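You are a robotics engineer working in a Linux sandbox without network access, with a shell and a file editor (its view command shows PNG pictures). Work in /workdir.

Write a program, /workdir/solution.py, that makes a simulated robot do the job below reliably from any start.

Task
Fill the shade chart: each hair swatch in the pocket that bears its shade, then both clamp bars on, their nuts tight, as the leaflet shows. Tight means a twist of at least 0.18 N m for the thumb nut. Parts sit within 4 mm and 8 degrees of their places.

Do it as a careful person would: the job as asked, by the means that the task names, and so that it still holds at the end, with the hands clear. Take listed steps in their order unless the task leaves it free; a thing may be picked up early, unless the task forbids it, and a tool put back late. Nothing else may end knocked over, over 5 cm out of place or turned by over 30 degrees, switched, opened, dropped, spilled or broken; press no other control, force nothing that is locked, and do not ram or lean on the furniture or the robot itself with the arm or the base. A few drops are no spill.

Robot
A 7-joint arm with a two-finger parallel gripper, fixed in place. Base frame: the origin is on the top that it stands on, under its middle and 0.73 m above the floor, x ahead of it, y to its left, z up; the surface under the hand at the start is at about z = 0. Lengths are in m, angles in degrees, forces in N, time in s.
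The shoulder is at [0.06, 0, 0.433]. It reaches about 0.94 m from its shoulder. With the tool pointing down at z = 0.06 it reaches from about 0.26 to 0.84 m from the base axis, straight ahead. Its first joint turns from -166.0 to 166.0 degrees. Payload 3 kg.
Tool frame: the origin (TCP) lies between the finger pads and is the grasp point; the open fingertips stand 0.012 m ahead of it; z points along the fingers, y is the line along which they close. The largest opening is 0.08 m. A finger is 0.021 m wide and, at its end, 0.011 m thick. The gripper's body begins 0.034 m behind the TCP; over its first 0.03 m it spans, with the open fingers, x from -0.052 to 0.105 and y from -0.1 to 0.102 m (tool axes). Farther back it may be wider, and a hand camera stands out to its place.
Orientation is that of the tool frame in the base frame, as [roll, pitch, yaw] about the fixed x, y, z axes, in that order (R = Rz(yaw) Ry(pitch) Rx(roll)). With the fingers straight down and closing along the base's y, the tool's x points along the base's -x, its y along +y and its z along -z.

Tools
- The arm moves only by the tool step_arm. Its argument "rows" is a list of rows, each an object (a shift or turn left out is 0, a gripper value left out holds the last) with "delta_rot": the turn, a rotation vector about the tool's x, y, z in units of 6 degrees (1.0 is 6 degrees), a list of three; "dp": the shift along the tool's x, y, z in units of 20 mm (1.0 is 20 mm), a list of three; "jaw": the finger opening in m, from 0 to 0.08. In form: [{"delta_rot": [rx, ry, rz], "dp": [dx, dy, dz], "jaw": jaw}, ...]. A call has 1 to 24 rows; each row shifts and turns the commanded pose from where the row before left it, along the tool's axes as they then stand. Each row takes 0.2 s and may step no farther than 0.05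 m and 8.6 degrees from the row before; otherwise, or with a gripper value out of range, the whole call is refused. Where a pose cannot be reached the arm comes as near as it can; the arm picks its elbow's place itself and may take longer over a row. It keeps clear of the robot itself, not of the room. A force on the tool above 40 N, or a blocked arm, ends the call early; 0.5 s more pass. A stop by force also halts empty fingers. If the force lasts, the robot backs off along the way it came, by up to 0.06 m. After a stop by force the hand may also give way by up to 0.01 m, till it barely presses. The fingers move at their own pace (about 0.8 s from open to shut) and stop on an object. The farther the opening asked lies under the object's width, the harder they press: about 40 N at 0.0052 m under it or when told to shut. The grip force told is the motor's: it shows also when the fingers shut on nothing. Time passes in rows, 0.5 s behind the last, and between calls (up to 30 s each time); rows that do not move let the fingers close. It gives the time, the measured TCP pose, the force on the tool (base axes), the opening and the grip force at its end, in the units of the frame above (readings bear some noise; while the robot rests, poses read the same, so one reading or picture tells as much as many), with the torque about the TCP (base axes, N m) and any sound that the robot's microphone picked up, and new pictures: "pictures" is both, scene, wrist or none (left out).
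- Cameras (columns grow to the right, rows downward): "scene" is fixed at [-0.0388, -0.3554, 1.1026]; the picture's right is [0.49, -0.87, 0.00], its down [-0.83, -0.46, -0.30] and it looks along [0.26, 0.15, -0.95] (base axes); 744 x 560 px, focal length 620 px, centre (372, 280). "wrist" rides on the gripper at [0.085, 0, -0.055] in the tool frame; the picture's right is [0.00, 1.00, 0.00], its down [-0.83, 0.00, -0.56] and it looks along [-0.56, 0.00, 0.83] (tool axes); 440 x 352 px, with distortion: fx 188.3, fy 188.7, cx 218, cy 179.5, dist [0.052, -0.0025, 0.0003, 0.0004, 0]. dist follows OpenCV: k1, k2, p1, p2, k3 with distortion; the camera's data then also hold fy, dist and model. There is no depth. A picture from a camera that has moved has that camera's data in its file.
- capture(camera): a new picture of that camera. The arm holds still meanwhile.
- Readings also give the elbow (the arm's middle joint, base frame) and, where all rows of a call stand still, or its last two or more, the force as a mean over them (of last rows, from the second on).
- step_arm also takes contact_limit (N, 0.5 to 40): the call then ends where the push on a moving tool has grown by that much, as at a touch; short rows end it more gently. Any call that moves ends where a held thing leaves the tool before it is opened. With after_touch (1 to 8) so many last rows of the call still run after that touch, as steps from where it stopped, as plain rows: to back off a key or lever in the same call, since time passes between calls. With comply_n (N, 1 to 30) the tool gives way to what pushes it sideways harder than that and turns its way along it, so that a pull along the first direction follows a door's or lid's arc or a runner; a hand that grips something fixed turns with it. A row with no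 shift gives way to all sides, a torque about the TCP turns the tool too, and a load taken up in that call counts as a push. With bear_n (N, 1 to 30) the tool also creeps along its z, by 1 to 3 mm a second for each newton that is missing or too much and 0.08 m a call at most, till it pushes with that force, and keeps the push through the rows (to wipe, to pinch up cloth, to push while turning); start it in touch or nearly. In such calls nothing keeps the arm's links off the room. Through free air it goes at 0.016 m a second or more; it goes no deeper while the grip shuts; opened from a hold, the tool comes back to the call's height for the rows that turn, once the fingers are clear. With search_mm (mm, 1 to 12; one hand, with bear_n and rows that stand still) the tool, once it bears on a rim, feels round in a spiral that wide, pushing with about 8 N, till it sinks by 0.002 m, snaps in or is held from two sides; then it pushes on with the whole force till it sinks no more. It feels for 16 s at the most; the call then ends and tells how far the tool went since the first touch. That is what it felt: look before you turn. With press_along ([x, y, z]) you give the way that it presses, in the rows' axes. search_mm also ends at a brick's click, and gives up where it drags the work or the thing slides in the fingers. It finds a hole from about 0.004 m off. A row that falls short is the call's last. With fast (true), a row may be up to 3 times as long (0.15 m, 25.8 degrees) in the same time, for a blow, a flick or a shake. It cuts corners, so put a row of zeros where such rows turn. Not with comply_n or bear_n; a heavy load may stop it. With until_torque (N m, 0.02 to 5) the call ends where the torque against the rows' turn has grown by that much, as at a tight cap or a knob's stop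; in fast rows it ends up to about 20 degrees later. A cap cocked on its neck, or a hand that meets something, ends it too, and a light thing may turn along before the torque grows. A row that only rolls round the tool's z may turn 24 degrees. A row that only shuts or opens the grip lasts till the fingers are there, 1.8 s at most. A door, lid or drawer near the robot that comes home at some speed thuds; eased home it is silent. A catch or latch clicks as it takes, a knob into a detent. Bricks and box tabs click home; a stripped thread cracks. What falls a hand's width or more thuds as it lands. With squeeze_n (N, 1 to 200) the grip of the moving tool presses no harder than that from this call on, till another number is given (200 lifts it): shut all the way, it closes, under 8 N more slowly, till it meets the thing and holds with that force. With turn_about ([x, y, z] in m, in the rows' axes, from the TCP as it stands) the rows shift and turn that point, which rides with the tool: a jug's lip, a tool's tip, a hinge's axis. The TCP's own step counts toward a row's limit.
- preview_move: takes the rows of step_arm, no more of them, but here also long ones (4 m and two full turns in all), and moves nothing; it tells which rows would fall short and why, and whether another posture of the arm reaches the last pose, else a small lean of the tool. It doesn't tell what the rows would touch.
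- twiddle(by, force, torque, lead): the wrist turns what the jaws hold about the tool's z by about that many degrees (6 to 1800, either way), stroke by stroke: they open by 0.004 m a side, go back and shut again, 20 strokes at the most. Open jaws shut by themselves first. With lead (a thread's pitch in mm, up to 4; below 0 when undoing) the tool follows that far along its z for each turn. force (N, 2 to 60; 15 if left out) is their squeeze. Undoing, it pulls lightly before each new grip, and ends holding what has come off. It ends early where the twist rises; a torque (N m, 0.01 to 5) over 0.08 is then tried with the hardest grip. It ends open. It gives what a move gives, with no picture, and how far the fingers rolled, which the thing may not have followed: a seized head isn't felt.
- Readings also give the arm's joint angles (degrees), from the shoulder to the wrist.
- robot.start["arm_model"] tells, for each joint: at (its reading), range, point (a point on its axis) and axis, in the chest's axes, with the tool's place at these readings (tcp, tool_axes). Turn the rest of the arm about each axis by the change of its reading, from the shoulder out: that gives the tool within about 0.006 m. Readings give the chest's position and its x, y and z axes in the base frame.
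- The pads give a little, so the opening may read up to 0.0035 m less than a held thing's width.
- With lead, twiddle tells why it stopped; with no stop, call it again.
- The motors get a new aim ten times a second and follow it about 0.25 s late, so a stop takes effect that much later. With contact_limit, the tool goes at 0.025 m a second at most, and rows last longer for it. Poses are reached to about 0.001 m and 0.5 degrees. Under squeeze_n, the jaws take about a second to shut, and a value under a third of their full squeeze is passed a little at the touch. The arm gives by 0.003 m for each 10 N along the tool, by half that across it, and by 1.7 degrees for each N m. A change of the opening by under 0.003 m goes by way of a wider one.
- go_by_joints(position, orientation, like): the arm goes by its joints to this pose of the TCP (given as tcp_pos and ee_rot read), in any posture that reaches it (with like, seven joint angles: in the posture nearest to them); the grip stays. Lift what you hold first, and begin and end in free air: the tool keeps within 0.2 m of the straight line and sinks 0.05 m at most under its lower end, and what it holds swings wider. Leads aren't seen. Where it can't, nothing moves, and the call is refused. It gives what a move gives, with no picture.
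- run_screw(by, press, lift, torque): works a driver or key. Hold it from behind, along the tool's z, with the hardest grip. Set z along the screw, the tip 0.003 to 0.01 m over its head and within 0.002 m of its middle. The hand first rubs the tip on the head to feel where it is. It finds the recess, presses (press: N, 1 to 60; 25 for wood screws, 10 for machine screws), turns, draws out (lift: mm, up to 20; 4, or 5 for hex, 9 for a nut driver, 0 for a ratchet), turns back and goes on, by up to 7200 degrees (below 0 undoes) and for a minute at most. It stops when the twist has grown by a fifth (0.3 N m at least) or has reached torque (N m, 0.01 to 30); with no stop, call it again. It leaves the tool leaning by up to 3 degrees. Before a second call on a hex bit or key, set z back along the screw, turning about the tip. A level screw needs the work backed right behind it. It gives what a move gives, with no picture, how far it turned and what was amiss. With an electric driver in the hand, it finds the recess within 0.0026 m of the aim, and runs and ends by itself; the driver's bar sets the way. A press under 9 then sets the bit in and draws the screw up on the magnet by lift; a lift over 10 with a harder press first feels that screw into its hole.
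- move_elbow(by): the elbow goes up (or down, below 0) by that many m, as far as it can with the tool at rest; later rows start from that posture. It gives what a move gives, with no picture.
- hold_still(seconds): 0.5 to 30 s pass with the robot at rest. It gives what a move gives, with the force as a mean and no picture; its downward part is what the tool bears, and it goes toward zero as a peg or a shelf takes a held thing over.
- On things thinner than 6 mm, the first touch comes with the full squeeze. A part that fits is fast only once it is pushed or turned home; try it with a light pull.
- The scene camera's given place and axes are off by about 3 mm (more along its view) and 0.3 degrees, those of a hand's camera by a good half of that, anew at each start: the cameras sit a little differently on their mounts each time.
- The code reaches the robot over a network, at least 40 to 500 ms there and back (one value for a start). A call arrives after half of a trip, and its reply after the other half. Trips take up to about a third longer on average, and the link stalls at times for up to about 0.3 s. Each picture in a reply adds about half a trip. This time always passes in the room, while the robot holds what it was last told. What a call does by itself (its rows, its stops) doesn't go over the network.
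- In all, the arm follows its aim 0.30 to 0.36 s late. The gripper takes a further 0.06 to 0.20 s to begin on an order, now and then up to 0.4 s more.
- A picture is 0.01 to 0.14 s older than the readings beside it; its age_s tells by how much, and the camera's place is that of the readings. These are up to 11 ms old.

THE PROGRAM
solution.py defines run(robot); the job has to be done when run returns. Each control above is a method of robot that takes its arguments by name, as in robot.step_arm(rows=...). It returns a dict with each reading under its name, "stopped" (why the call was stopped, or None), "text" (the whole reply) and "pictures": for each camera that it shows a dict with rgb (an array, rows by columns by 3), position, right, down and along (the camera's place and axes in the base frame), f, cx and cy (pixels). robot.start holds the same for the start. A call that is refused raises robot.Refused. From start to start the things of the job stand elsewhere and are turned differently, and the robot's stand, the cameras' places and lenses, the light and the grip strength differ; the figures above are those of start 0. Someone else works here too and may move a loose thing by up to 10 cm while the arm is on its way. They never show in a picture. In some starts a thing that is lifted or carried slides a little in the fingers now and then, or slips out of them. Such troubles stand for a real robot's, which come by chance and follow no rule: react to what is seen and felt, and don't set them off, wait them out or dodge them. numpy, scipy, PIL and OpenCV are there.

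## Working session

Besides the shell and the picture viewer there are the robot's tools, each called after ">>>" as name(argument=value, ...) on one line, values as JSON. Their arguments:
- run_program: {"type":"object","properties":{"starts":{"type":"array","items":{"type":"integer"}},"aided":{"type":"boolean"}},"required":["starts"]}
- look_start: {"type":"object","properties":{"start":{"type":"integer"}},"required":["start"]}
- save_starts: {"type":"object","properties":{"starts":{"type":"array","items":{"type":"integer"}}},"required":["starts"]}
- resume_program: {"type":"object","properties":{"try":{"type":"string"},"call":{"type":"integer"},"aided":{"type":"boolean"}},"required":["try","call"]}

Start 0 reads:
clock: 0.0
tcp_pos: [0.4838, 0.0354, 0.2683]
ee_rot: [-180.0, 0.0, 180.0]
wrist_force: [0.9, -0.1, 0.2]
ft_torque: [0.03, 0.02, 0.01]
finger_gap: 0.0799
gripper_force: 0.1
joint angles: [2.0, -3.9, 2.9, 151.3, 0.4, 32.7, 4.6]
elbow: [0.1206, 0.0068, 0.7551]
chest position: [0.0001, -0.0, 0.4329]
chest axes: [[1.0, -0.0002, 0.0], [0.0002, 1.0, 0.0], [0.0, 0.0, 1.0]]
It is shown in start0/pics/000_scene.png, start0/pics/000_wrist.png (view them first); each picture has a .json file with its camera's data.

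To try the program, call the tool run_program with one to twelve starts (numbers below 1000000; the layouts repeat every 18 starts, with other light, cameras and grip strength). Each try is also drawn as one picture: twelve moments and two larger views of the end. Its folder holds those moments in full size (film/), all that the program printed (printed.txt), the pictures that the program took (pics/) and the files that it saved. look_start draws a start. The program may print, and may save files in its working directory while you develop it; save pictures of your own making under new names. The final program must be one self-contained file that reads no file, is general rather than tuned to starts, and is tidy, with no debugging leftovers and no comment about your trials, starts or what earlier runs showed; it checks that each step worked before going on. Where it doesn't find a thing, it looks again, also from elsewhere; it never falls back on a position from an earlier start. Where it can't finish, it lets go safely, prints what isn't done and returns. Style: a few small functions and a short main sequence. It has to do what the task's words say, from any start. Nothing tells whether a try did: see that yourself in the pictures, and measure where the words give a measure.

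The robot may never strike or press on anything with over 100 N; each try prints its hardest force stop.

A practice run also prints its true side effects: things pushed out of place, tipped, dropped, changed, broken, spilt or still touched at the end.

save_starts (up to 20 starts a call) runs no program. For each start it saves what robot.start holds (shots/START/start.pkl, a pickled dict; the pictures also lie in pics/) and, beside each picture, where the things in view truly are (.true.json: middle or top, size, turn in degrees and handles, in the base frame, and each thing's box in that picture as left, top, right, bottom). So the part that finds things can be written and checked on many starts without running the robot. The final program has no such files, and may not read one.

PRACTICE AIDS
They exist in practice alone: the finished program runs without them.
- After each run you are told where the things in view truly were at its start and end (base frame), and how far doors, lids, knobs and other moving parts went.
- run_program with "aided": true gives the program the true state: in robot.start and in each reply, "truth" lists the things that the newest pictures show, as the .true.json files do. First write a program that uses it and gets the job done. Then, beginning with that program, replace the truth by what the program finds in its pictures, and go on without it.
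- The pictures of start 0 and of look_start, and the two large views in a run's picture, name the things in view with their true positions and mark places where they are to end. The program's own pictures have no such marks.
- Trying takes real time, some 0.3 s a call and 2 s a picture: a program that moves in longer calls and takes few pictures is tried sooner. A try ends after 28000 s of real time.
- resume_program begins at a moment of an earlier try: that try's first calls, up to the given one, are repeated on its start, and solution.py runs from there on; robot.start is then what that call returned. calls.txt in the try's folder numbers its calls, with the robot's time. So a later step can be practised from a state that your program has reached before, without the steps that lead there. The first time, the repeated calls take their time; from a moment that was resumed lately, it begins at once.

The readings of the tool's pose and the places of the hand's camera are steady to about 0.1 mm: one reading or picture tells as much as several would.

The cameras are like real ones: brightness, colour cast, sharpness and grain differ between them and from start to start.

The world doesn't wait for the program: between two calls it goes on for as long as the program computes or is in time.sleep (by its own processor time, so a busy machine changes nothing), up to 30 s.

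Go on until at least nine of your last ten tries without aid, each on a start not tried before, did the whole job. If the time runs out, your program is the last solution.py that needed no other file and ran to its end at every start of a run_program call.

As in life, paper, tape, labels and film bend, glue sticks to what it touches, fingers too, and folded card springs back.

```bash
cd /workdir; ls -laR . | head -50; cat start0/pics/*.json; nproc; free -g; python -V
```

```text
.:
total 16
drwxr-xr-x  4 agent agent 4096 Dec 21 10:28 .
drwxr-xr-x 22 root  root  4096 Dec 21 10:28 ..
drwxr-xr-x  2 agent agent 4096 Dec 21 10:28 pics
drwxr-xr-x  3 agent agent 4096 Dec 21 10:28 start0

./pics:
total 8
drwxr-xr-x 2 agent agent 4096 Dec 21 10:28 .
drwxr-xr-x 4 agent agent 4096 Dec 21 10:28 ..

./start0:
total 12
drwxr-xr-x 3 agent agent 4096 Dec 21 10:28 .
drwxr-xr-x 4 agent agent 4096 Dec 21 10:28 ..
drwxr-xr-x 2 agent agent 4096 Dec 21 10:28 pics

./start0/pics:
total 764
drwxr-xr-x 2 agent agent   4096 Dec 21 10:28 .
drwxr-xr-x 3 agent agent   4096 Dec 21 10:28 ..
-rw-r--r-- 1 agent agent    197 Jan  1  1970 000_scene.json
-rw-r--r-- 1 agent agent 548296 Jan  1  1970 000_scene.png
-rw-r--r-- 1 agent agent    274 Jan  1  1970 000_wrist.json
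-rw-r--r-- 1 agent agent 214059 Jan  1  1970 000_wrist.png
{"position": [-0.0388, -0.3554, 1.1026], "right": [0.4877, -0.873, 0.0], "down": [-0.832, -0.4648, -0.3028], "along": [0.2644, 0.1477, -0.953], "f": 619.7, "cx": 372.0, "cy": 280.0, "age_s": 0.053}{"position": [0.3992, 0.0368, 0.3237], "right": [-0.0001, 1.0, -0.0003], "down": [0.8263, 0.0002, 0.5631], "along": [0.5631, -0.0002, -0.8263], "f": 188.3, "cx": 218.0, "cy": 179.5, "fy": 188.7, "dist": [0.052, -0.0025, 0.0003, 0.0004, 0], "model": "radial", "age_s": 0.023}2
               total        used        free      shared  buff/cache   available
Mem:               3           0           3           0           0           3
Swap:              0           0           0
Python 3.13.15
```

View /workdir/start0/pics/000_scene.png

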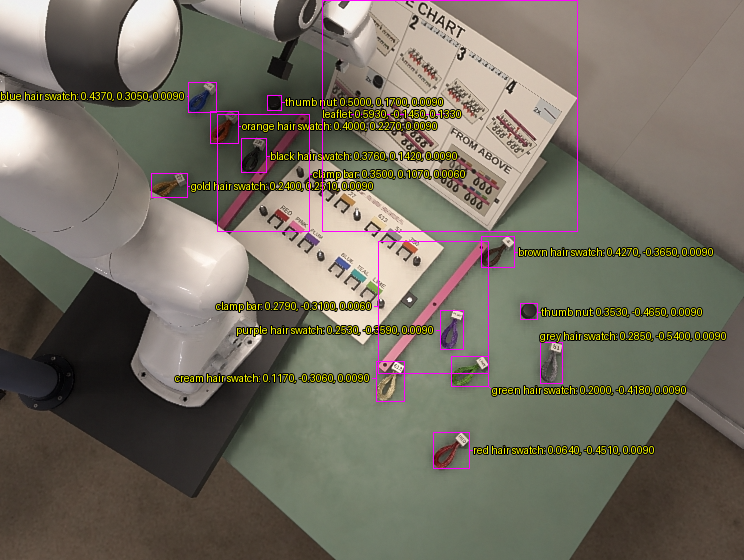

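View /workdir/start0/pics/000_wrist.png

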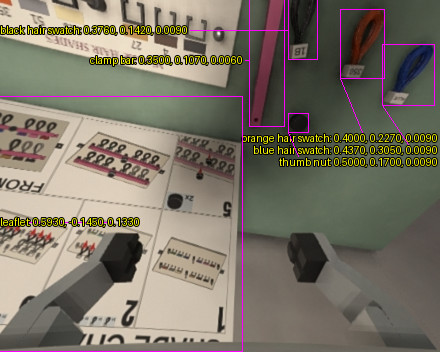

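>>> save_starts(starts=[0,1,2,3,4,5,6,7,8,9,10,11,12,13,14,15,16,17])

```text
shots/0: start.pkl, pics/000_scene.true.json, pics/000_wrist.true.json
shots/1: start.pkl, pics/000_scene.true.json, pics/000_wrist.true.json
shots/2: start.pkl, pics/000_scene.true.json, pics/000_wrist.true.json
shots/3: start.pkl, pics/000_scene.true.json, pics/000_wrist.true.json
shots/4: start.pkl, pics/000_scene.true.json, pics/000_wrist.true.json
shots/5: start.pkl, pics/000_scene.true.json, pics/000_wrist.true.json
shots/6: start.pkl, pics/000_scene.true.json, pics/000_wrist.true.json
shots/7: start.pkl, pics/000_scene.true.json, pics/000_wrist.true.json
shots/8: start.pkl, pics/000_scene.true.json, pics/000_wrist.true.json
shots/9: start.pkl, pics/000_scene.true.json, pics/000_wrist.true.json
shots/10: start.pkl, pics/000_scene.true.json, pics/000_wrist.true.json
shots/11: start.pkl, pics/000_scene.true.json, pics/000_wrist.true.json
shots/12: start.pkl, pics/000_scene.true.json, pics/000_wrist.true.json
shots/13: start.pkl, pics/000_scene.true.json, pics/000_wrist.true.json
shots/14: start.pkl, pics/000_scene.true.json, pics/000_wrist.true.json
shots/15: start.pkl, pics/000_scene.true.json, pics/000_wrist.true.json
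shots/16: start.pkl, pics/000_scene.true.json, pics/000_wrist.true.json
shots/17: start.pkl, pics/000_scene.true.json, pics/000_wrist.true.json
```

```bash
cd /workdir; ls -R shots/0; cat shots/0/pics/000_scene.true.json; echo; cat shots/0/pics/000_wrist.true.json; python -c "
import pickle
d=pickle.load(open('shots/0/start.pkl','rb'))
for k,v in d.items():
    if k!='pictures': print(k,v)
for k,v in d['pictures'].items():
    print(k,{a:(b if a!='rgb' else b.shape) for a,b in v.items()})
"
```

```text
shots/0:
pics
start.pkl

shots/0/pics:
000_scene.json
000_scene.png
000_scene.true.json
000_wrist.json
000_wrist.png
000_wrist.true.json
{"time_s": 0.0, "things": [{"name": "black hair swatch", "centre": [0.376, 0.142, 0.009], "size": [0.028, 0.07, 0.018], "yaw": -85.0, "tilt": 0, "foot_top_z": [0.0, 0.018], "box": [241, 138, 266, 172]}, {"name": "brown hair swatch", "centre": [0.427, -0.365, 0.009], "size": [0.028, 0.07, 0.018], "yaw": -110.0, "tilt": 0, "foot_top_z": [0.0, 0.018], "box": [481, 236, 514, 267]}, {"name": "gold hair swatch", "centre": [0.24, 0.251, 0.009], "size": [0.028, 0.07, 0.018], "yaw": -122.0, "tilt": 0, "foot_top_z": [0.0, 0.018], "box": [151, 173, 187, 197]}, {"name": "cream hair swatch", "centre": [0.117, -0.306, 0.009], "size": [0.028, 0.07, 0.018], "yaw": -91.0, "tilt": 0, "foot_top_z": [0.0, 0.018], "box": [376, 361, 404, 401]}, {"name": "grey hair swatch", "centre": [0.285, -0.54, 0.009], "size": [0.028, 0.07, 0.018], "yaw": -79.0, "tilt": 0, "foot_top_z": [0.0, 0.018], "box": [540, 342, 562, 383]}, {"name": "orange hair swatch", "centre": [0.4, 0.227, 0.009], "size": [0.028, 0.07, 0.018], "yaw": -93.0, "tilt": 0, "foot_top_z": [0.0, 0.018], "box": [210, 111, 238, 143]}, {"name": "red hair swatch", "centre": [0.064, -0.451, 0.009], "size": [0.028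, 0.07, 0.018], "yaw": -108.0, "tilt": 0, "foot_top_z": [0.0, 0.018], "box": [433, 432, 469, 468]}, {"name": "purple hair swatch", "centre": [0.253, -0.359, 0.009], "size": [0.028, 0.07, 0.018], "yaw": -81.0, "tilt": 0, "foot_top_z": [0.0, 0.018], "box": [440, 310, 463, 349]}, {"name": "blue hair swatch", "centre": [0.437, 0.305, 0.009], "size": [0.028, 0.07, 0.018], "yaw": -97.0, "tilt": 0, "foot_top_z": [0.0, 0.018], "box": [188, 82, 216, 112]}, {"name": "green hair swatch", "centre": [0.2, -0.418, 0.009], "size": [0.028, 0.07, 0.018], "yaw": -119.0, "tilt": 0, "foot_top_z": [0.0, 0.018], "box": [451, 356, 488, 386]}, {"name": "clamp bar", "centre": [0.35, 0.107, 0.006], "size": [0.306, 0.016, 0.012], "yaw": -3.0, "tilt": 0, "foot_top_z": [0.0, 0.012], "box": [217, 114, 309, 231]}, {"name": "clamp bar", "centre": [0.279, -0.31, 0.006], "size": [0.306, 0.016, 0.012], "yaw": -10.0, "tilt": 0, "foot_top_z": [0.0, 0.012], "box": [378, 241, 488, 373]}, {"name": "thumb nut", "centre": [0.5, 0.17, 0.009], "size": [0.027, 0.027, 0.018], "yaw": -96.0, "tilt": 0, "foot_top_z": [0.0, 0.018], "box": [267, 95, 281, 110]}, {"name": "thumb nut", "centre": [0.353, -0.465, 0.009], "size": [0.027, 0.027, 0.018], "yaw": -70.0, "tilt": 0, "foot_top_z": [0.0, 0.018], "box": [520, 303, 537, 319]}, {"name": "leaflet", "centre": [0.593, -0.145, 0.133], "size": [0.42, 0.193, 0.265], "yaw": -100.0, "tilt": 0, "foot_top_z": [0.0, 0.265], "box": [322, 0, 577, 231]}]}
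{"time_s": 0.0, "things": [{"name": "black hair swatch", "centre": [0.376, 0.142, 0.009], "size": [0.028, 0.07, 0.018], "yaw": -85.0, "tilt": 0, "foot_top_z": [0.0, 0.018], "box": [288, -2, 317, 59]}, {"name": "brown hair swatch", "centre": [0.427, -0.365, 0.009], "size": [0.028, 0.07, 0.018], "yaw": -110.0, "tilt": 0, "foot_top_z": [0.0, 0.018]}, {"name": "gold hair swatch", "centre": [0.24, 0.251, 0.009], "size": [0.028, 0.07, 0.018], "yaw": -122.0, "tilt": 0, "foot_top_z": [0.0, 0.018]}, {"name": "cream hair swatch", "centre": [0.117, -0.306, 0.009], "size": [0.028, 0.07, 0.018], "yaw": -91.0, "tilt": 0, "foot_top_z": [0.0, 0.018]}, {"name": "grey hair swatch", "centre": [0.285, -0.54, 0.009], "size": [0.028, 0.07, 0.018], "yaw": -79.0, "tilt": 0, "foot_top_z": [0.0, 0.018]}, {"name": "orange hair swatch", "centre": [0.4, 0.227, 0.009], "size": [0.028, 0.07, 0.018], "yaw": -93.0, "tilt": 0, "foot_top_z": [0.0, 0.018], "box": [340, 9, 384, 78]}, {"name": "red hair swatch", "centre": [0.064, -0.451, 0.009], "size": [0.028, 0.07, 0.018], "yaw": -108.0, "tilt": 0, "foot_top_z": [0.0, 0.018]}, {"name": "purple hair swatch", "centre": [0.253, -0.359, 0.009], "size": [0.028, 0.07, 0.018], "yaw": -81.0, "tilt": 0, "foot_top_z": [0.0, 0.018]}, {"name": "blue hair swatch", "centre": [0.437, 0.305, 0.009], "size": [0.028, 0.07, 0.018], "yaw": -97.0, "tilt": 0, "foot_top_z": [0.0, 0.018], "box": [382, 44, 434, 105]}, {"name": "green hair swatch", "centre": [0.2, -0.418, 0.009], "size": [0.028, 0.07, 0.018], "yaw": -119.0, "tilt": 0, "foot_top_z": [0.0, 0.018]}, {"name": "clamp bar", "centre": [0.35, 0.107, 0.006], "size": [0.306, 0.016, 0.012], "yaw": -3.0, "tilt": 0, "foot_top_z": [0.0, 0.012], "box": [249, -1, 284, 126]}, {"name": "clamp bar", "centre": [0.279, -0.31, 0.006], "size":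 [0.306, 0.016, 0.012], "yaw": -10.0, "tilt": 0, "foot_top_z": [0.0, 0.012]}, {"name": "thumb nut", "centre": [0.5, 0.17, 0.009], "size": [0.027, 0.027, 0.018], "yaw": -96.0, "tilt": 0, "foot_top_z": [0.0, 0.018], "box": [288, 113, 308, 132]}, {"name": "thumb nut", "centre": [0.353, -0.465, 0.009], "size": [0.027, 0.027, 0.018], "yaw": -70.0, "tilt": 0, "foot_top_z": [0.0, 0.018]}, {"name": "leaflet", "centre": [0.593, -0.145, 0.133], "size": [0.42, 0.193, 0.265], "yaw": -100.0, "tilt": 0, "foot_top_z": [0.0, 0.265], "box": [-18, 96, 242, 351]}]}stopped None
text clock: 0.0
tcp_pos: [0.4838, 0.0354, 0.2683]
ee_rot: [-180.0, 0.0, 180.0]
wrist_force: [0.9, -0.1, 0.2]
ft_torque: [0.03, 0.02, 0.01]
finger_gap: 0.0799
gripper_force: 0.1
joint angles: [2.0, -3.9, 2.9, 151.3, 0.4, 32.7, 4.6]
elbow: [0.1206, 0.0068, 0.7551]
chest position: [0.0001, -0.0, 0.4329]
chest axes: [[1.0, -0.0002, 0.0], [0.0002, 1.0, 0.0], [0.0, 0.0, 1.0]]
clock 0.0
tcp_pos [0.4838, 0.0354, 0.2683]
ee_rot [-180.0, 0.0, 180.0]
wrist_force [0.9, -0.1, 0.2]
ft_torque [0.03, 0.02, 0.01]
finger_gap 0.0799
gripper_force 0.1
joint angles [2.0, -3.9, 2.9, 151.3, 0.4, 32.7, 4.6]
elbow [0.1206, 0.0068, 0.7551]
chest position [0.0001, -0.0, 0.4329]
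chest axes [[1.0, -0.0002, 0.0], [0.0002, 1.0, 0.0], [0.0, 0.0, 1.0]]
arm_model {'at': [1.96, -3.95, 2.91, 151.26, 0.37, 32.68, 4.56], 'range': [[-164.0, 164.0], [-99.0, 99.0], [-164.0, 164.0], [6.0, 174.0], [-164.0, 164.0], [-33.0, 179.0], [-209.0, 119.0]], 'point': [[0.06, 0.0, 0.0], [0.06, 0.0, 0.0], [0.0383, -0.0007, 0.3153], [0.1203, 0.0063, 0.321], [0.3961, 0.0288, 0.0423], [0.3961, 0.0288, 0.0423], [0.4839, 0.0357, -0.0647]], 'axis': [[0.0, 0.0, 1.0], [-0.0342, 0.9994, 0.0], [-0.0688, -0.0024, 0.9976], [-0.0848, 0.9964, -0.0035], [0.5383, 0.0429, -0.8417], [-0.0794, 0.9968, 0.0], [0.0, 0.0, -1.0]], 'slides': [False, False, False, False, False, False, False], 'tcp': [0.4839, 0.0357, -0.1647], 'tool_axes': [[-1.0, 0.0001, 0.0], [0.0001, 1.0, 0.0], [0.0, 0.0, -1.0]]}
scene {'position': array([-0.0388, -0.3554,  1.1026]), 'right': array([ 0.4877, -0.873 ,  0.    ]), 'down': array([-0.832 , -0.4648, -0.3028]), 'along': array([ 0.2644,  0.1477, -0.953 ]), 'f': 619.7, 'cx': 372.0, 'cy': 280.0, 'age_s': 0.053, 'rgb': (560, 744, 3)}
wrist {'position': array([0.3992, 0.0368, 0.3237]), 'right': array([-1.e-04,  1.e+00, -3.e-04]), 'down': array([8.263e-01, 2.000e-04, 5.631e-01]), 'along': array([ 5.631e-01, -2.000e-04, -8.263e-01]), 'f': 188.3, 'cx': 218.0, 'cy': 179.5, 'fy': 188.7, 'dist': array([ 0.052 , -0.0025,  0.0003,  0.0004,  0.    ]), 'model': 'radial', 'age_s': 0.023, 'rgb': (352, 440, 3)}
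```

```bash
cd /workdir; mkdir -p dev; cat > dev/mont.py <<'E'
import pickle,cv2,numpy as np
ims=[pickle.load(open(f'shots/{i}/start.pkl','rb'))['pictures']['scene']['rgb'] for i in range(18)]
for k in range(3):
    a=ims[6*k:6*k+6]
    cv2.imwrite(f'dev/m{k}.png',np.vstack([np.hstack(a[:3]),np.hstack(a[3:])])[:,:,::-1])
cv2.imwrite('dev/z0.png',cv2.resize(ims[0][0:380,200:600],None,fx=4,fy=4,interpolation=cv2.INTER_CUBIC)[:,:,::-1])
E
python dev/mont.py
```

```text
(no output)
```

View /workdir/dev/z0.png

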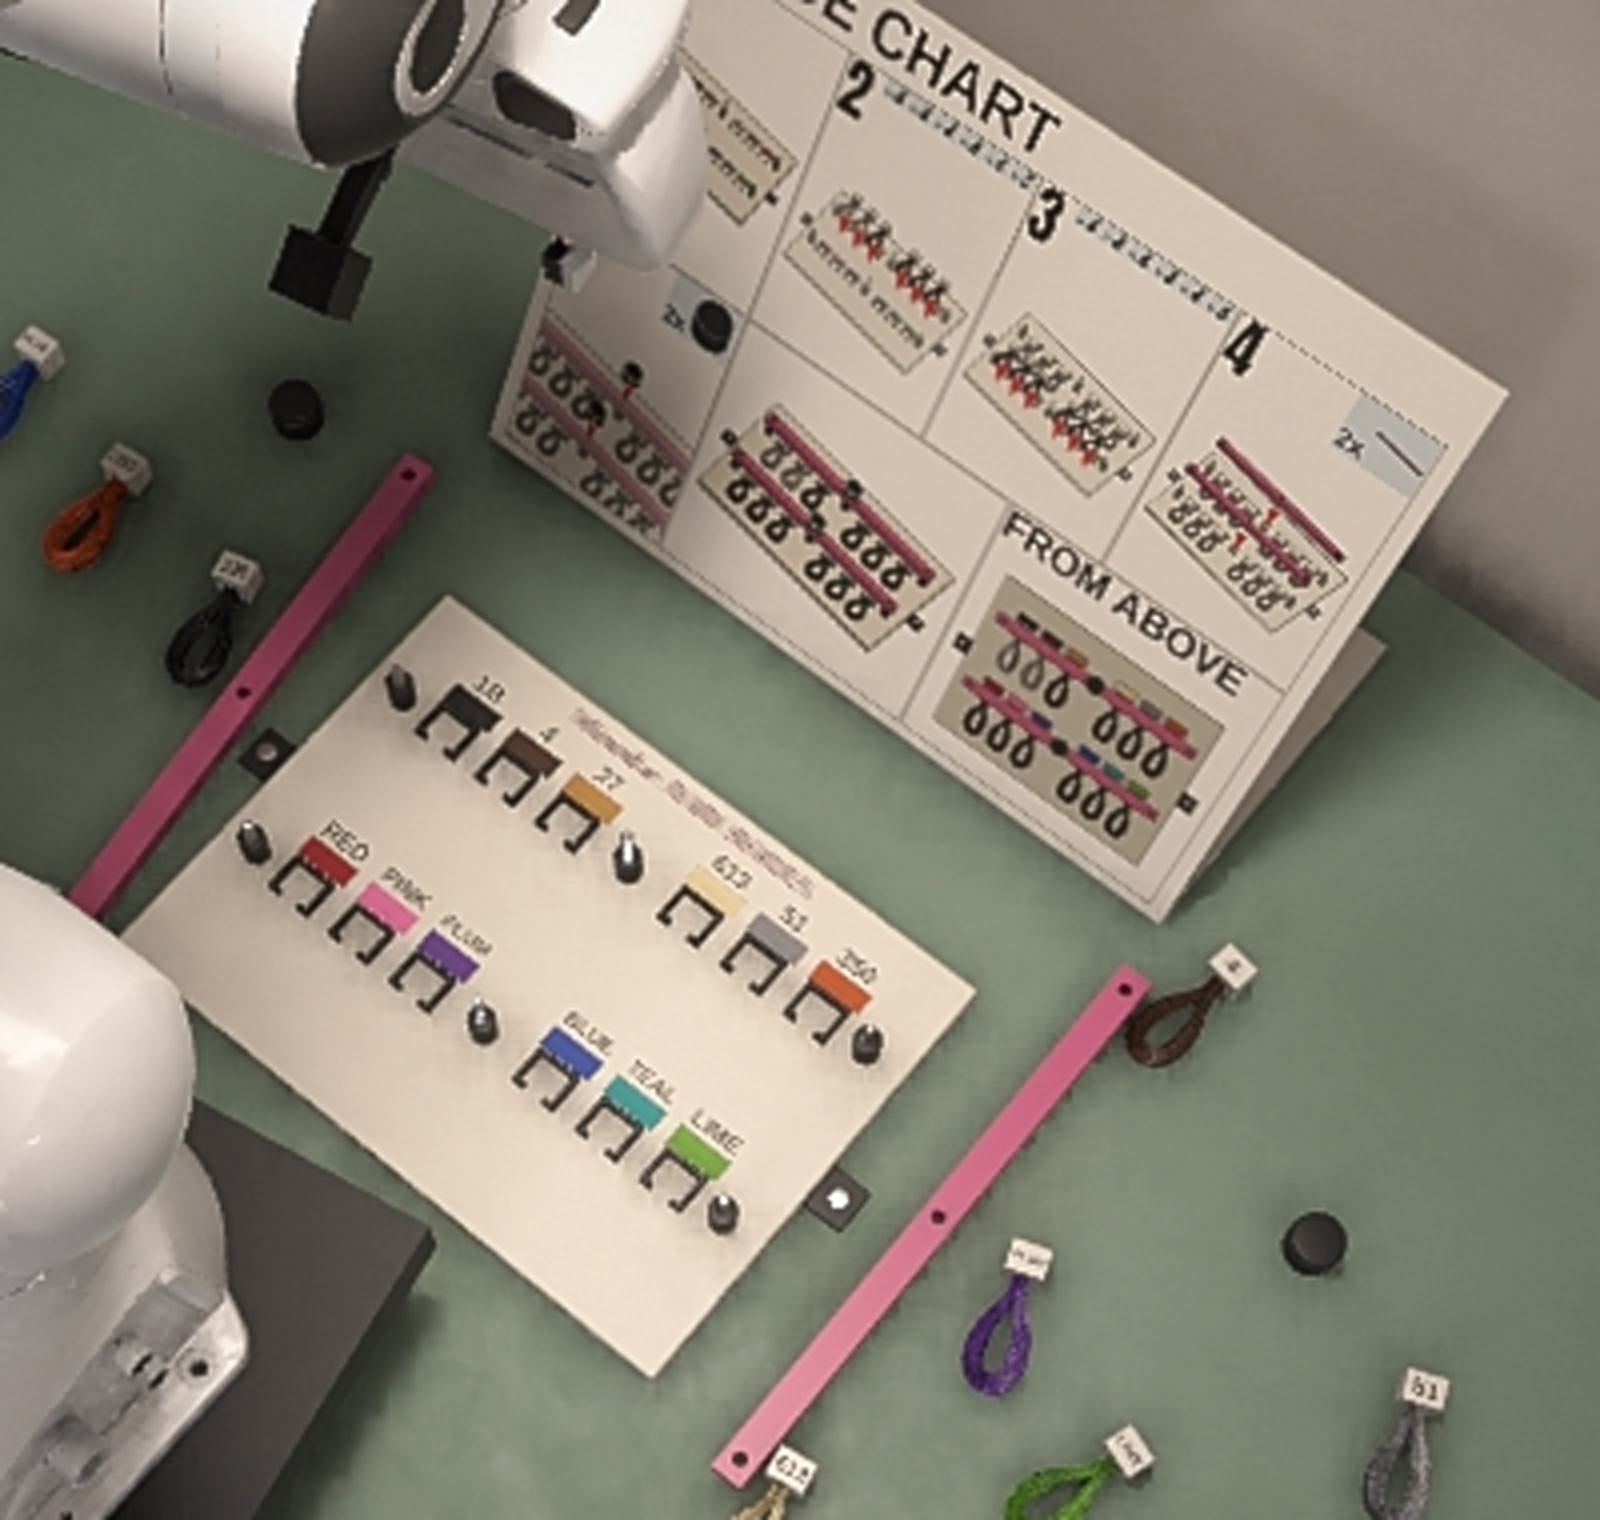

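View /workdir/dev/m0.png

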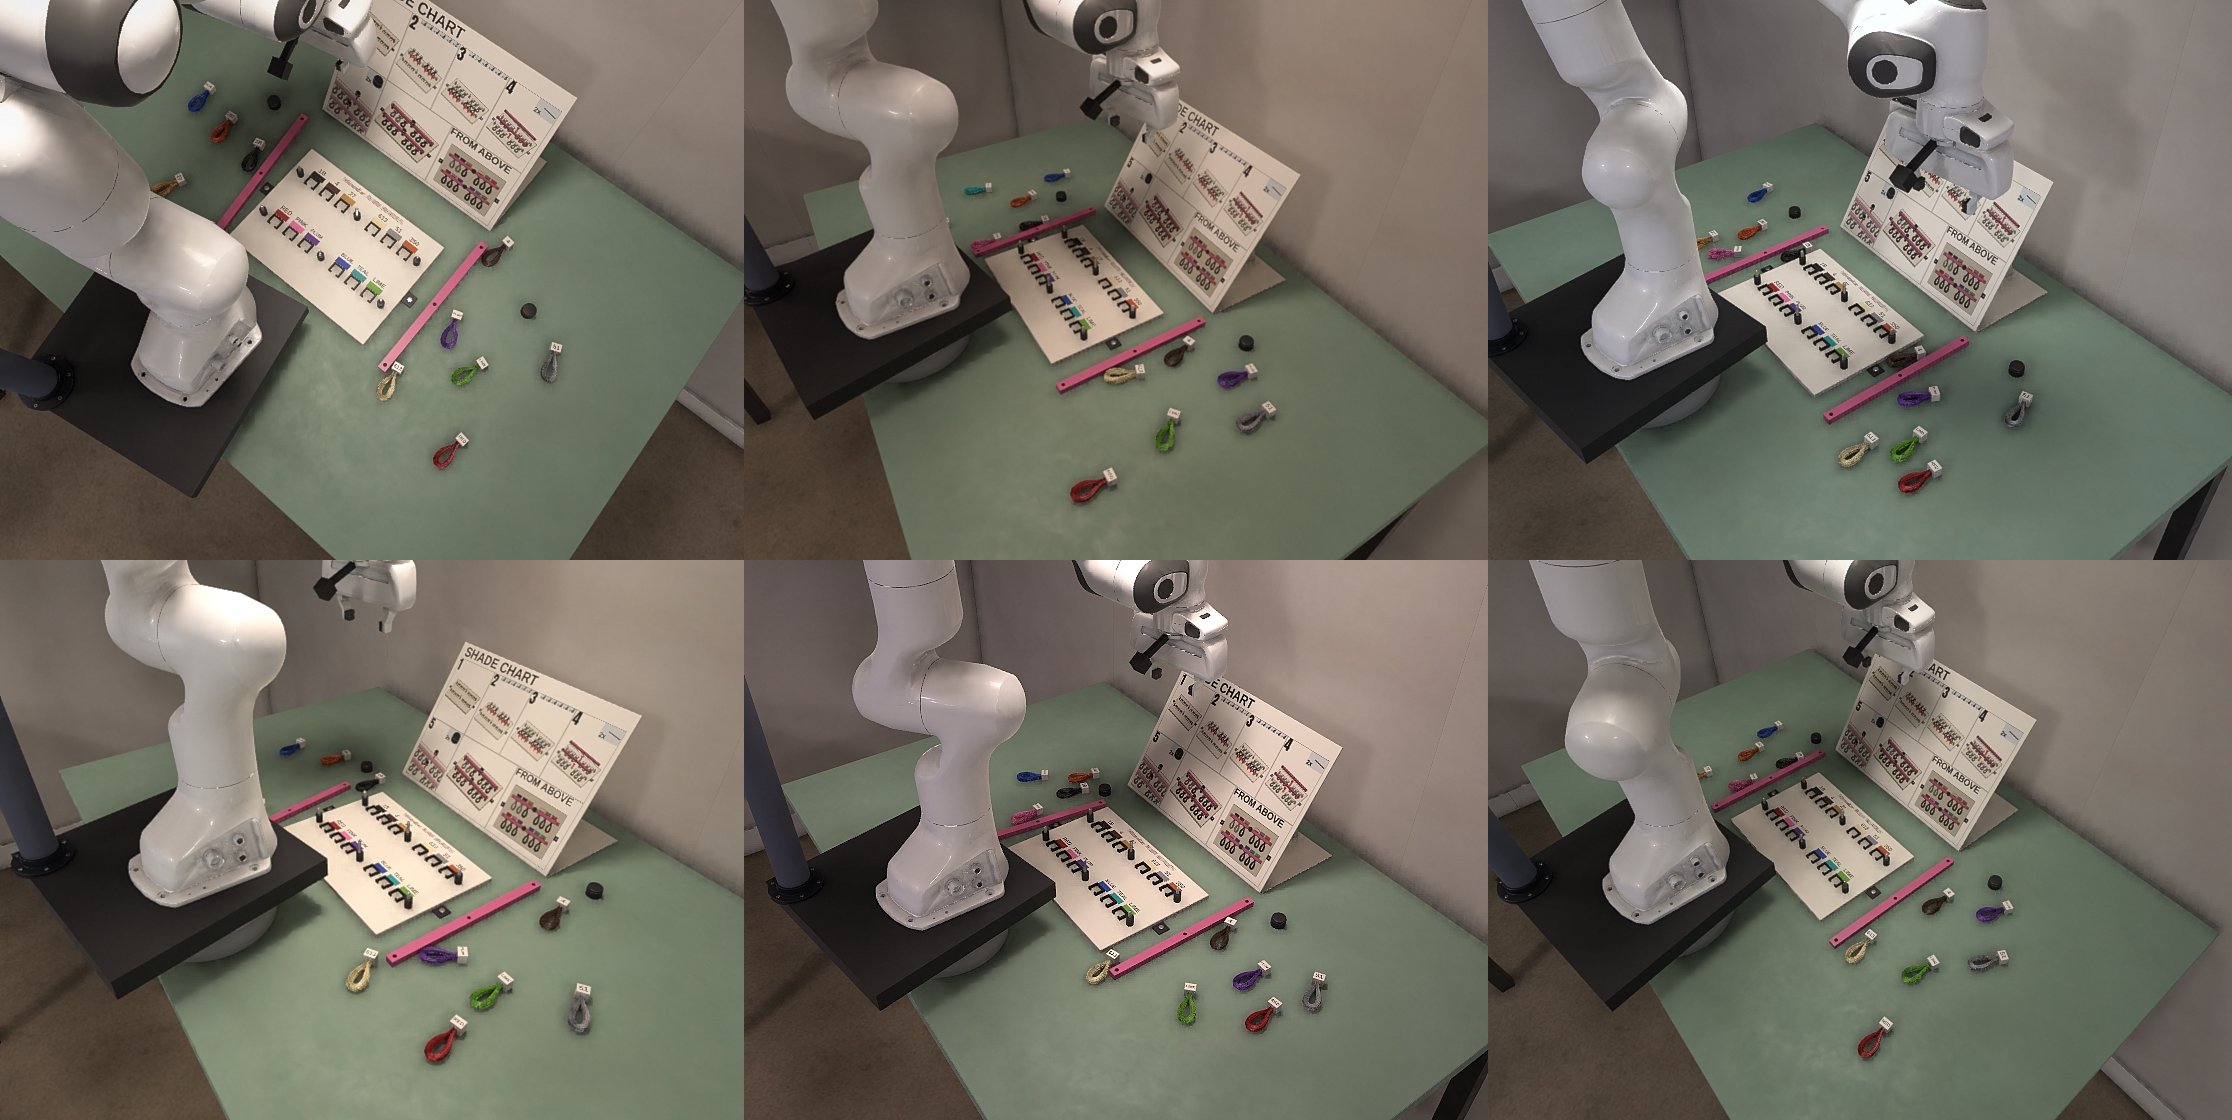

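```bash
cd /workdir; cat > dev/tr.py <<'E'
import pickle,json,numpy as np
for i in range(18):
    d=pickle.load(open(f'shots/{i}/start.pkl','rb'))
    t=json.load(open(f'shots/{i}/pics/000_scene.true.json'))['things']
    w=json.load(open(f'shots/{i}/pics/000_wrist.true.json'))['things']
    names={(x['name'],tuple(x['centre'])):x for x in t+w}
    s=d['pictures']['scene'];wc=d['pictures']['wrist']
    print('==',i,d['tcp_pos'],d['ee_rot'],d['joint angles'],d['chest position'],'scene',s['position'],s['f'],'wrist',wc['f'],wc['cx'],wc['cy'],wc['dist'])
    for x in names.values():
        print('   ',x['name'],x['centre'],x['yaw'],x['size'] if 'swatch' not in x['name'] else '',x['foot_top_z'])
E
python dev/tr.py | head -150
```

```text
== 0 [0.4838, 0.0354, 0.2683] [-180.0, 0.0, 180.0] [2.0, -3.9, 2.9, 151.3, 0.4, 32.7, 4.6] [0.0001, -0.0, 0.4329] scene [-0.0388 -0.3554  1.1026] 619.7 wrist 188.3 218.0 179.5 [ 0.052  -0.0025  0.0003  0.0004  0.    ]
    black hair swatch [0.376, 0.142, 0.009] -85.0  [0.0, 0.018]
    brown hair swatch [0.427, -0.365, 0.009] -110.0  [0.0, 0.018]
    gold hair swatch [0.24, 0.251, 0.009] -122.0  [0.0, 0.018]
    cream hair swatch [0.117, -0.306, 0.009] -91.0  [0.0, 0.018]
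    grey hair swatch [0.285, -0.54, 0.009] -79.0  [0.0, 0.018]
    orange hair swatch [0.4, 0.227, 0.009] -93.0  [0.0, 0.018]
    red hair swatch [0.064, -0.451, 0.009] -108.0  [0.0, 0.018]
    purple hair swatch [0.253, -0.359, 0.009] -81.0  [0.0, 0.018]
    blue hair swatch [0.437, 0.305, 0.009] -97.0  [0.0, 0.018]
    green hair swatch [0.2, -0.418, 0.009] -119.0  [0.0, 0.018]
    clamp bar [0.35, 0.107, 0.006] -3.0 [0.306, 0.016, 0.012] [0.0, 0.012]
    clamp bar [0.279, -0.31, 0.006] -10.0 [0.306, 0.016, 0.012] [0.0, 0.012]
    thumb nut [0.5, 0.17, 0.009] -96.0 [0.027, 0.027, 0.018] [0.0, 0.018]
    thumb nut [0.353, -0.465, 0.009] -70.0 [0.027, 0.027, 0.018] [0.0, 0.018]
    leaflet [0.593, -0.145, 0.133] -100.0 [0.42, 0.193, 0.265] [0.0, 0.265]
== 1 [0.48, -0.0706, 0.2847] [-180.0, 0.0, -180.0] [22.9, -7.4, -33.2, 150.7, -7.0, 35.8, -4.4] [0.0, 0.0001, 0.433] scene [-0.1518 -0.7538  0.7484] 533.8 wrist 188.3 218.0 179.5 [ 0.052  -0.0025  0.0003  0.0004  0.    ]
    black hair swatch [0.364, 0.127, 0.009] -112.0  [0.0, 0.018]
    brown hair swatch [0.339, -0.362, 0.009] -85.0  [0.0, 0.018]
    cream hair swatch [0.233, -0.333, 0.009] -123.0  [0.0, 0.018]
    grey hair swatch [0.332, -0.536, 0.009] -101.0  [0.0, 0.018]
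    orange hair swatch [0.4, 0.227, 0.009] -93.0  [0.0, 0.018]
    red hair swatch [0.065, -0.453, 0.009] -104.0  [0.0, 0.018]
    pink hair swatch [0.243, 0.14, 0.009] -105.0  [0.0, 0.018]
    purple hair swatch [0.375, -0.464, 0.009] -111.0  [0.0, 0.018]
    blue hair swatch [0.528, 0.26, 0.009] -109.0  [0.0, 0.018]
    teal hair swatch [0.341, 0.34, 0.009] -120.0  [0.0, 0.018]
    green hair swatch [0.211, -0.46, 0.009] -64.0  [0.0, 0.018]
    clamp bar [0.356, 0.102, 0.006] -8.0 [0.306, 0.016, 0.012] [0.0, 0.012]
    clamp bar [0.279, -0.31, 0.006] -10.0 [0.306, 0.016, 0.012] [0.0, 0.012]
    thumb nut [0.479, 0.176, 0.009] -74.0 [0.027, 0.027, 0.018] [0.0, 0.018]
    thumb nut [0.446, -0.427, 0.009] -112.0 [0.027, 0.027, 0.018] [0.0, 0.018]
    leaflet [0.593, -0.145, 0.133] -100.0 [0.42, 0.193, 0.265] [0.0, 0.265]
== 2 [0.3415, -0.3257, 0.3528] [-180.0, 0.0, 180.0] [-48.5, -13.9, -0.7, 146.6, -0.2, 47.3, -49.0] [0.0, -0.0001, 0.4331] scene [-0.4344 -0.8821  0.9486] 769.3 wrist 188.3 218.0 179.5 [ 0.052  -0.0025  0.0003  0.0004  0.    ]
    black hair swatch [0.403, 0.076, 0.009] -104.0  [0.0, 0.018]
    brown hair swatch [0.321, -0.286, 0.009] -116.0  [0.0, 0.018]
    gold hair swatch [0.298, 0.25, 0.009] -102.0  [0.0, 0.018]
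    cream hair swatch [0.116, -0.363, 0.009] -97.0  [0.0, 0.018]
    grey hair swatch [0.352, -0.5, 0.009] -79.0  [0.0, 0.018]
    orange hair swatch [0.395, 0.203, 0.009] -97.0  [0.0, 0.018]
    red hair swatch [0.141, -0.465, 0.009] -106.0  [0.0, 0.018]
    pink hair swatch [0.304, 0.184, 0.009] -136.0  [0.0, 0.018]
    purple hair swatch [0.265, -0.361, 0.009] -126.0  [0.0, 0.018]
    blue hair swatch [0.504, 0.302, 0.009] -85.0  [0.0, 0.018]
    green hair swatch [0.177, -0.414, 0.009] -92.0  [0.0, 0.018]
    clamp bar [0.358, 0.119, 0.006] -10.0 [0.306, 0.016, 0.012] [0.0, 0.012]
    clamp bar [0.279, -0.31, 0.006] -10.0 [0.306, 0.016, 0.012] [0.0, 0.012]
    thumb nut [0.504, 0.186, 0.009] -104.0 [0.027, 0.027, 0.018] [0.0, 0.018]
    thumb nut [0.429, -0.444, 0.009] -102.0 [0.027, 0.027, 0.018] [0.0, 0.018]
    leaflet [0.593, -0.145, 0.133] -100.0 [0.42, 0.193, 0.265] [0.0, 0.265]
== 3 [0.4485, 0.0982, 0.3494] [180.0, 0.0, -180.0] [12.5, -18.8, 1.7, 151.9, 0.8, 46.9, 13.6] [-0.0002, -0.0, 0.4331] scene [-0.2988 -0.6823  0.6707] 593.2 wrist 188.3 218.0 179.5 [ 0.052  -0.0025  0.0003  0.0004  0.    ]
    black hair swatch [0.452, 0.093, 0.009] -98.0  [0.0, 0.018]
    brown hair swatch [0.386, -0.397, 0.009] -84.0  [0.0, 0.018]
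    cream hair swatch [0.088, -0.269, 0.009] -70.0  [0.0, 0.018]
    grey hair swatch [0.253, -0.521, 0.009] -65.0  [0.0, 0.018]
    orange hair swatch [0.47, 0.225, 0.009] -109.0  [0.0, 0.018]
    red hair swatch [0.086, -0.425, 0.009] -87.0  [0.0, 0.018]
    purple hair swatch [0.194, -0.33, 0.009] -137.0  [0.0, 0.018]
    blue hair swatch [0.431, 0.333, 0.009] -87.0  [0.0, 0.018]
    green hair swatch [0.189, -0.42, 0.009] -98.0  [0.0, 0.018]
    clamp bar [0.263, 0.125, 0.006] -1.0 [0.306, 0.016, 0.012] [0.0, 0.012]
    clamp bar [0.279, -0.31, 0.006] -10.0 [0.306, 0.016, 0.012] [0.0, 0.012]
    thumb nut [0.495, 0.147, 0.009] -71.0 [0.027, 0.027, 0.018] [0.0, 0.018]
    thumb nut [0.483, -0.413, 0.009] -112.0 [0.027, 0.027, 0.018] [0.0, 0.018]
    leaflet [0.593, -0.145, 0.133] -100.0 [0.42, 0.193, 0.265] [0.0, 0.265]
== 4 [0.518, -0.0552, 0.3134] [-180.0, 0.0, 180.0] [28.8, -5.5, -35.9, 143.1, -4.8, 41.5, -3.3] [0.0001, -0.0, 0.433] scene [-0.4567 -0.8799  0.9698] 769.3 wrist 188.3 218.0 179.5 [ 0.052  -0.0025  0.0003  0.0004  0.    ]
    black hair swatch [0.432, 0.143, 0.009] -117.0  [0.0, 0.018]
    brown hair swatch [0.328, -0.355, 0.009] -77.0  [0.0, 0.018]
    cream hair swatch [0.128, -0.262, 0.009] -83.0  [0.0, 0.018]
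    grey hair swatch [0.331, -0.538, 0.009] -69.0  [0.0, 0.018]
    orange hair swatch [0.489, 0.168, 0.009] -118.0  [0.0, 0.018]
    red hair swatch [0.235, -0.508, 0.009] -93.0  [0.0, 0.018]
    pink hair swatch [0.308, 0.149, 0.009] -100.0  [0.0, 0.018]
    purple hair swatch [0.287, -0.446, 0.009] -101.0  [0.0, 0.018]
    blue hair swatch [0.409, 0.248, 0.009] -134.0  [0.0, 0.018]
    green hair swatch [0.17, -0.411, 0.009] -57.0  [0.0, 0.018]
    clamp bar [0.307, 0.111, 0.006] -18.0 [0.306, 0.016, 0.012] [0.0, 0.012]
    clamp bar [0.28, -0.31, 0.006] -10.0 [0.306, 0.016, 0.012] [0.0, 0.012]
    thumb nut [0.484, 0.096, 0.009] -139.0 [0.027, 0.027, 0.018] [0.0, 0.018]
    thumb nut [0.423, -0.403, 0.009] -113.0 [0.027, 0.027, 0.018] [0.0, 0.018]
    leaflet [0.593, -0.145, 0.133] -100.0 [0.42, 0.193, 0.265] [0.0, 0.265]
== 5 [0.5433, -0.0588, 0.2796] [180.0, 0.0, 180.0] [-47.5, 4.6, 40.3, 139.4, -4.9, 37.1, -3.4] [-0.0, -0.0001, 0.433] scene [-0.1915 -0.6209  0.8492] 523.1 wrist 188.3 218.0 179.5 [ 0.052  -0.0025  0.0003  0.0004  0.    ]
    black hair swatch [0.43, 0.132, 0.009] -114.0  [0.0, 0.018]
    brown hair swatch [0.326, -0.375, 0.009] -104.0  [0.0, 0.018]
    gold hair swatch [0.252, 0.259, 0.009] -110.0  [0.0, 0.018]
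    cream hair swatch [0.158, -0.325, 0.009] -91.0  [0.0, 0.018]
    grey hair swatch [0.282, -0.512, 0.009] -128.0  [0.0, 0.018]
    orange hair swatch [0.391, 0.228, 0.009] -99.0  [0.0, 0.018]
    red hair swatch [0.049, -0.448, 0.009] -90.0  [0.0, 0.018]
    pink hair swatch [0.306, 0.159, 0.009] -114.0  [0.0, 0.018]
    purple hair swatch [0.377, -0.468, 0.009] -122.0  [0.0, 0.018]
    blue hair swatch [0.481, 0.255, 0.009] -102.0  [0.0, 0.018]
    green hair swatch [0.191, -0.432, 0.009] -111.0  [0.0, 0.018]
    clamp bar [0.358, 0.119, 0.006] -10.0 [0.306, 0.016, 0.012] [0.0, 0.012]
    clamp bar [0.279, -0.31, 0.006] -10.0 [0.306, 0.016, 0.012] [0.0, 0.012]
    thumb nut [0.534, 0.142, 0.009] -100.0 [0.027, 0.027, 0.018] [0.0, 0.018]
    thumb nut [0.438, -0.435, 0.009] -112.0 [0.027, 0.027, 0.018] [0.0, 0.018]
    leaflet [0.593, -0.145, 0.133] -100.0 [0.42, 0.193, 0.265] [0.0, 0.265]
== 6 [0.5073, 0.0949, 0.2954] [180.0, 0.0, -180.0] [10.0, -2.9, 2.0, 144.6, 0.2, 38.3, 11.9] [-0.0, -0.0001, 0.4329] scene [0.1636 0.7754 0.6996] 588.0 wrist 188.3 218.0 179.5 [ 0.052  -0.0025  0.0003  0.0004  0.    ]
    black hair swatch [0.48, 0.224, 0.009] -125.0  [0.0, 0.018]
    brown hair swatch [0.292, -0.278, 0.009] -126.0  [0.0, 0.018]
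    gold hair swatch [0.201, 0.29, 0.009] -75.0  [0.0, 0.018]
    cream hair swatch [0.151, -0.249, 0.009] -133.0  [0.0, 0.018]
    grey hair swatch [0.407, -0.438, 0.009] -102.0  [0.0, 0.018]
    orange hair swatch [0.397, 0.269, 0.009] -89.0  [0.0, 0.018]
    red hair swatch [0.2, -0.446, 0.009] -133.0  [0.0, 0.018]
    pink hair swatch [0.282, 0.258, 0.009] -86.0  [0.0, 0.018]
    purple hair swatch [0.259, -0.394, 0.009] -87.0  [0.0, 0.018]
    blue hair swatch [0.486, 0.304, 0.009] -117.0  [0.0, 0.018]
    teal hair swatch [0.155, 0.369, 0.009] -98.0  [0.0, 0.018]
    clamp bar [0.349, 0.181, 0.006] -2.0 [0.306, 0.016, 0.012] [0.0, 0.012]
    clamp bar [0.28, -0.239, 0.006] -10.0 [0.306, 0.016, 0.012] [0.0, 0.012]
    thumb nut [0.554, 0.259, 0.009] -77.0 [0.027, 0.027, 0.018] [0.0, 0.018]
    thumb nut [0.371, -0.347, 0.009] -67.0 [0.027, 0.027, 0.018] [0.0, 0.018]
    leaflet [0.593, -0.075, 0.133] -100.0 [0.42, 0.193, 0.265] [0.0, 0.265]
== 7 [0.4652, 0.2433, 0.331] [-180.0, 0.0, 180.0] [27.7, -4.6, 3.3, 140.2, 0.4, 44.4, 30.7] [-0.0002, -0.0, 0.4332] scene [ 0.0013 -0.3126  1.1213] 659.2 wrist 188.3 218.0 179.5 [ 0.052  -0.0025  0.0003  0.0004  0.    ]
    black hair swatch [0.39, 0.161, 0.009] -83.0  [0.0, 0.018]
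    brown hair swatch [0.32, -0.359, 0.009] -106.0  [0.0, 0.018]
    cream hair swatch [0.144, -0.244, 0.009] -104.0  [0.0, 0.018]
    grey hair swatch [0.264, -0.536, 0.009] -83.0  [0.0, 0.018]
    orange hair swatch [0.456, 0.241, 0.009] -119.0  [0.0, 0.018]
    red hair swatch [0.113, -0.463, 0.009] -122.0  [0.0, 0.018]
    pink hair swatch [0.219, 0.189, 0.009] -118.0  [0.0, 0.018]
    purple hair swatch [0.282, -0.42, 0.009] -120.0  [0.0, 0.018]
    blue hair swatch [0.423, 0.327, 0.009] -72.0  [0.0, 0.018]
    teal hair swatch [0.237, 0.303, 0.009] -127.0  [0.0, 0.018]
    green hair swatch [0.089, -0.365, 0.009] -58.0  [0.0, 0.018]
    clamp bar [0.351, 0.107, 0.006] -7.0 [0.306, 0.016, 0.012] [0.0, 0.012]
    clamp bar [0.279, -0.31, 0.006] -10.0 [0.306, 0.016, 0.012] [0.0, 0.012]
    thumb nut [0.521, 0.144, 0.009] -96.0 [0.027, 0.027, 0.018] [0.0, 0.018]
    thumb nut [0.388, -0.454, 0.009] -135.0 [0.027, 0.027, 0.018] [0.0, 0.018]
== 8 [0.3875, -0.3293, 0.2758] [-180.0, 0.0, 180.0] [-43.8, 0.8, -1.3, 143.8, 0.0, 35.4, -45.1] [-0.0, -0.0001, 0.4329] scene [-0.081 -0.563  0.888] 535.1 wrist 188.3 218.0 179.5 [ 0.052  -0.0025  0.0003  0.0004  0.    ]
    black hair swatch [0.455, 0.203, 0.009] -84.0  [0.0, 0.018]
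    brown hair swatch [0.3, -0.291, 0.009] -119.0  [0.0, 0.018]
    cream hair swatch [0.174, -0.271, 0.009] -77.0  [0.0, 0.018]
    grey hair swatch [0.436, -0.424, 0.009] -122.0  [0.0, 0.018]
    orange hair swatch [0.376, 0.288, 0.009] -87.0  [0.0, 0.018]
    red hair swatch [0.259, -0.46, 0.009] -81.0  [0.0, 0.018]
    pink hair swatch [0.258, 0.256, 0.009] -126.0  [0.0, 0.018]
    purple hair swatch [0.319, -0.211, 0.009] -110.0  [0.0, 0.018]
    blue hair swatch [0.471, 0.382, 0.009] -98.0  [0.0, 0.018]
    teal hair swatch [0.273, 0.415, 0.009] -106.0  [0.0, 0.018]
    green hair swatch [0.119, -0.347, 0.009] -74.0  [0.0, 0.018]
    clamp bar [0.358, 0.19, 0.006] -10.0 [0.306, 0.016, 0.012] [0.0, 0.012]
    clamp bar [0.28, -0.239, 0.006] -10.0 [0.306, 0.016, 0.012] [0.0, 0.012]
    thumb nut [0.55, 0.238, 0.009] -87.0 [0.027, 0.027, 0.018] [0.0, 0.018]
    thumb nut [0.484, -0.348, 0.009] -111.0 [0.027, 0.027, 0.018] [0.0, 0.018]
    leaflet [0.589, -0.072, 0.133] -100.0 [0.42, 0.193, 0.265] [0.0, 0.265]
== 9 [0.331, -0.3353, 0.3568] [-180.0, 0.0, -180.0] [-51.0, -14.2, -0.1, 146.2, 0.0, 48.0, -51.0] [-0.0, -0.0001, 0.433] scene [0.0939 0.3477 1.1102] 640.8 wrist 188.3 218.0 179.5 [ 0.052  -0.0025  0.0003  0.0004  0.    ]
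    black hair swatch [0.437, 0.239, 0.009] -112.0  [0.0, 0.018]
```

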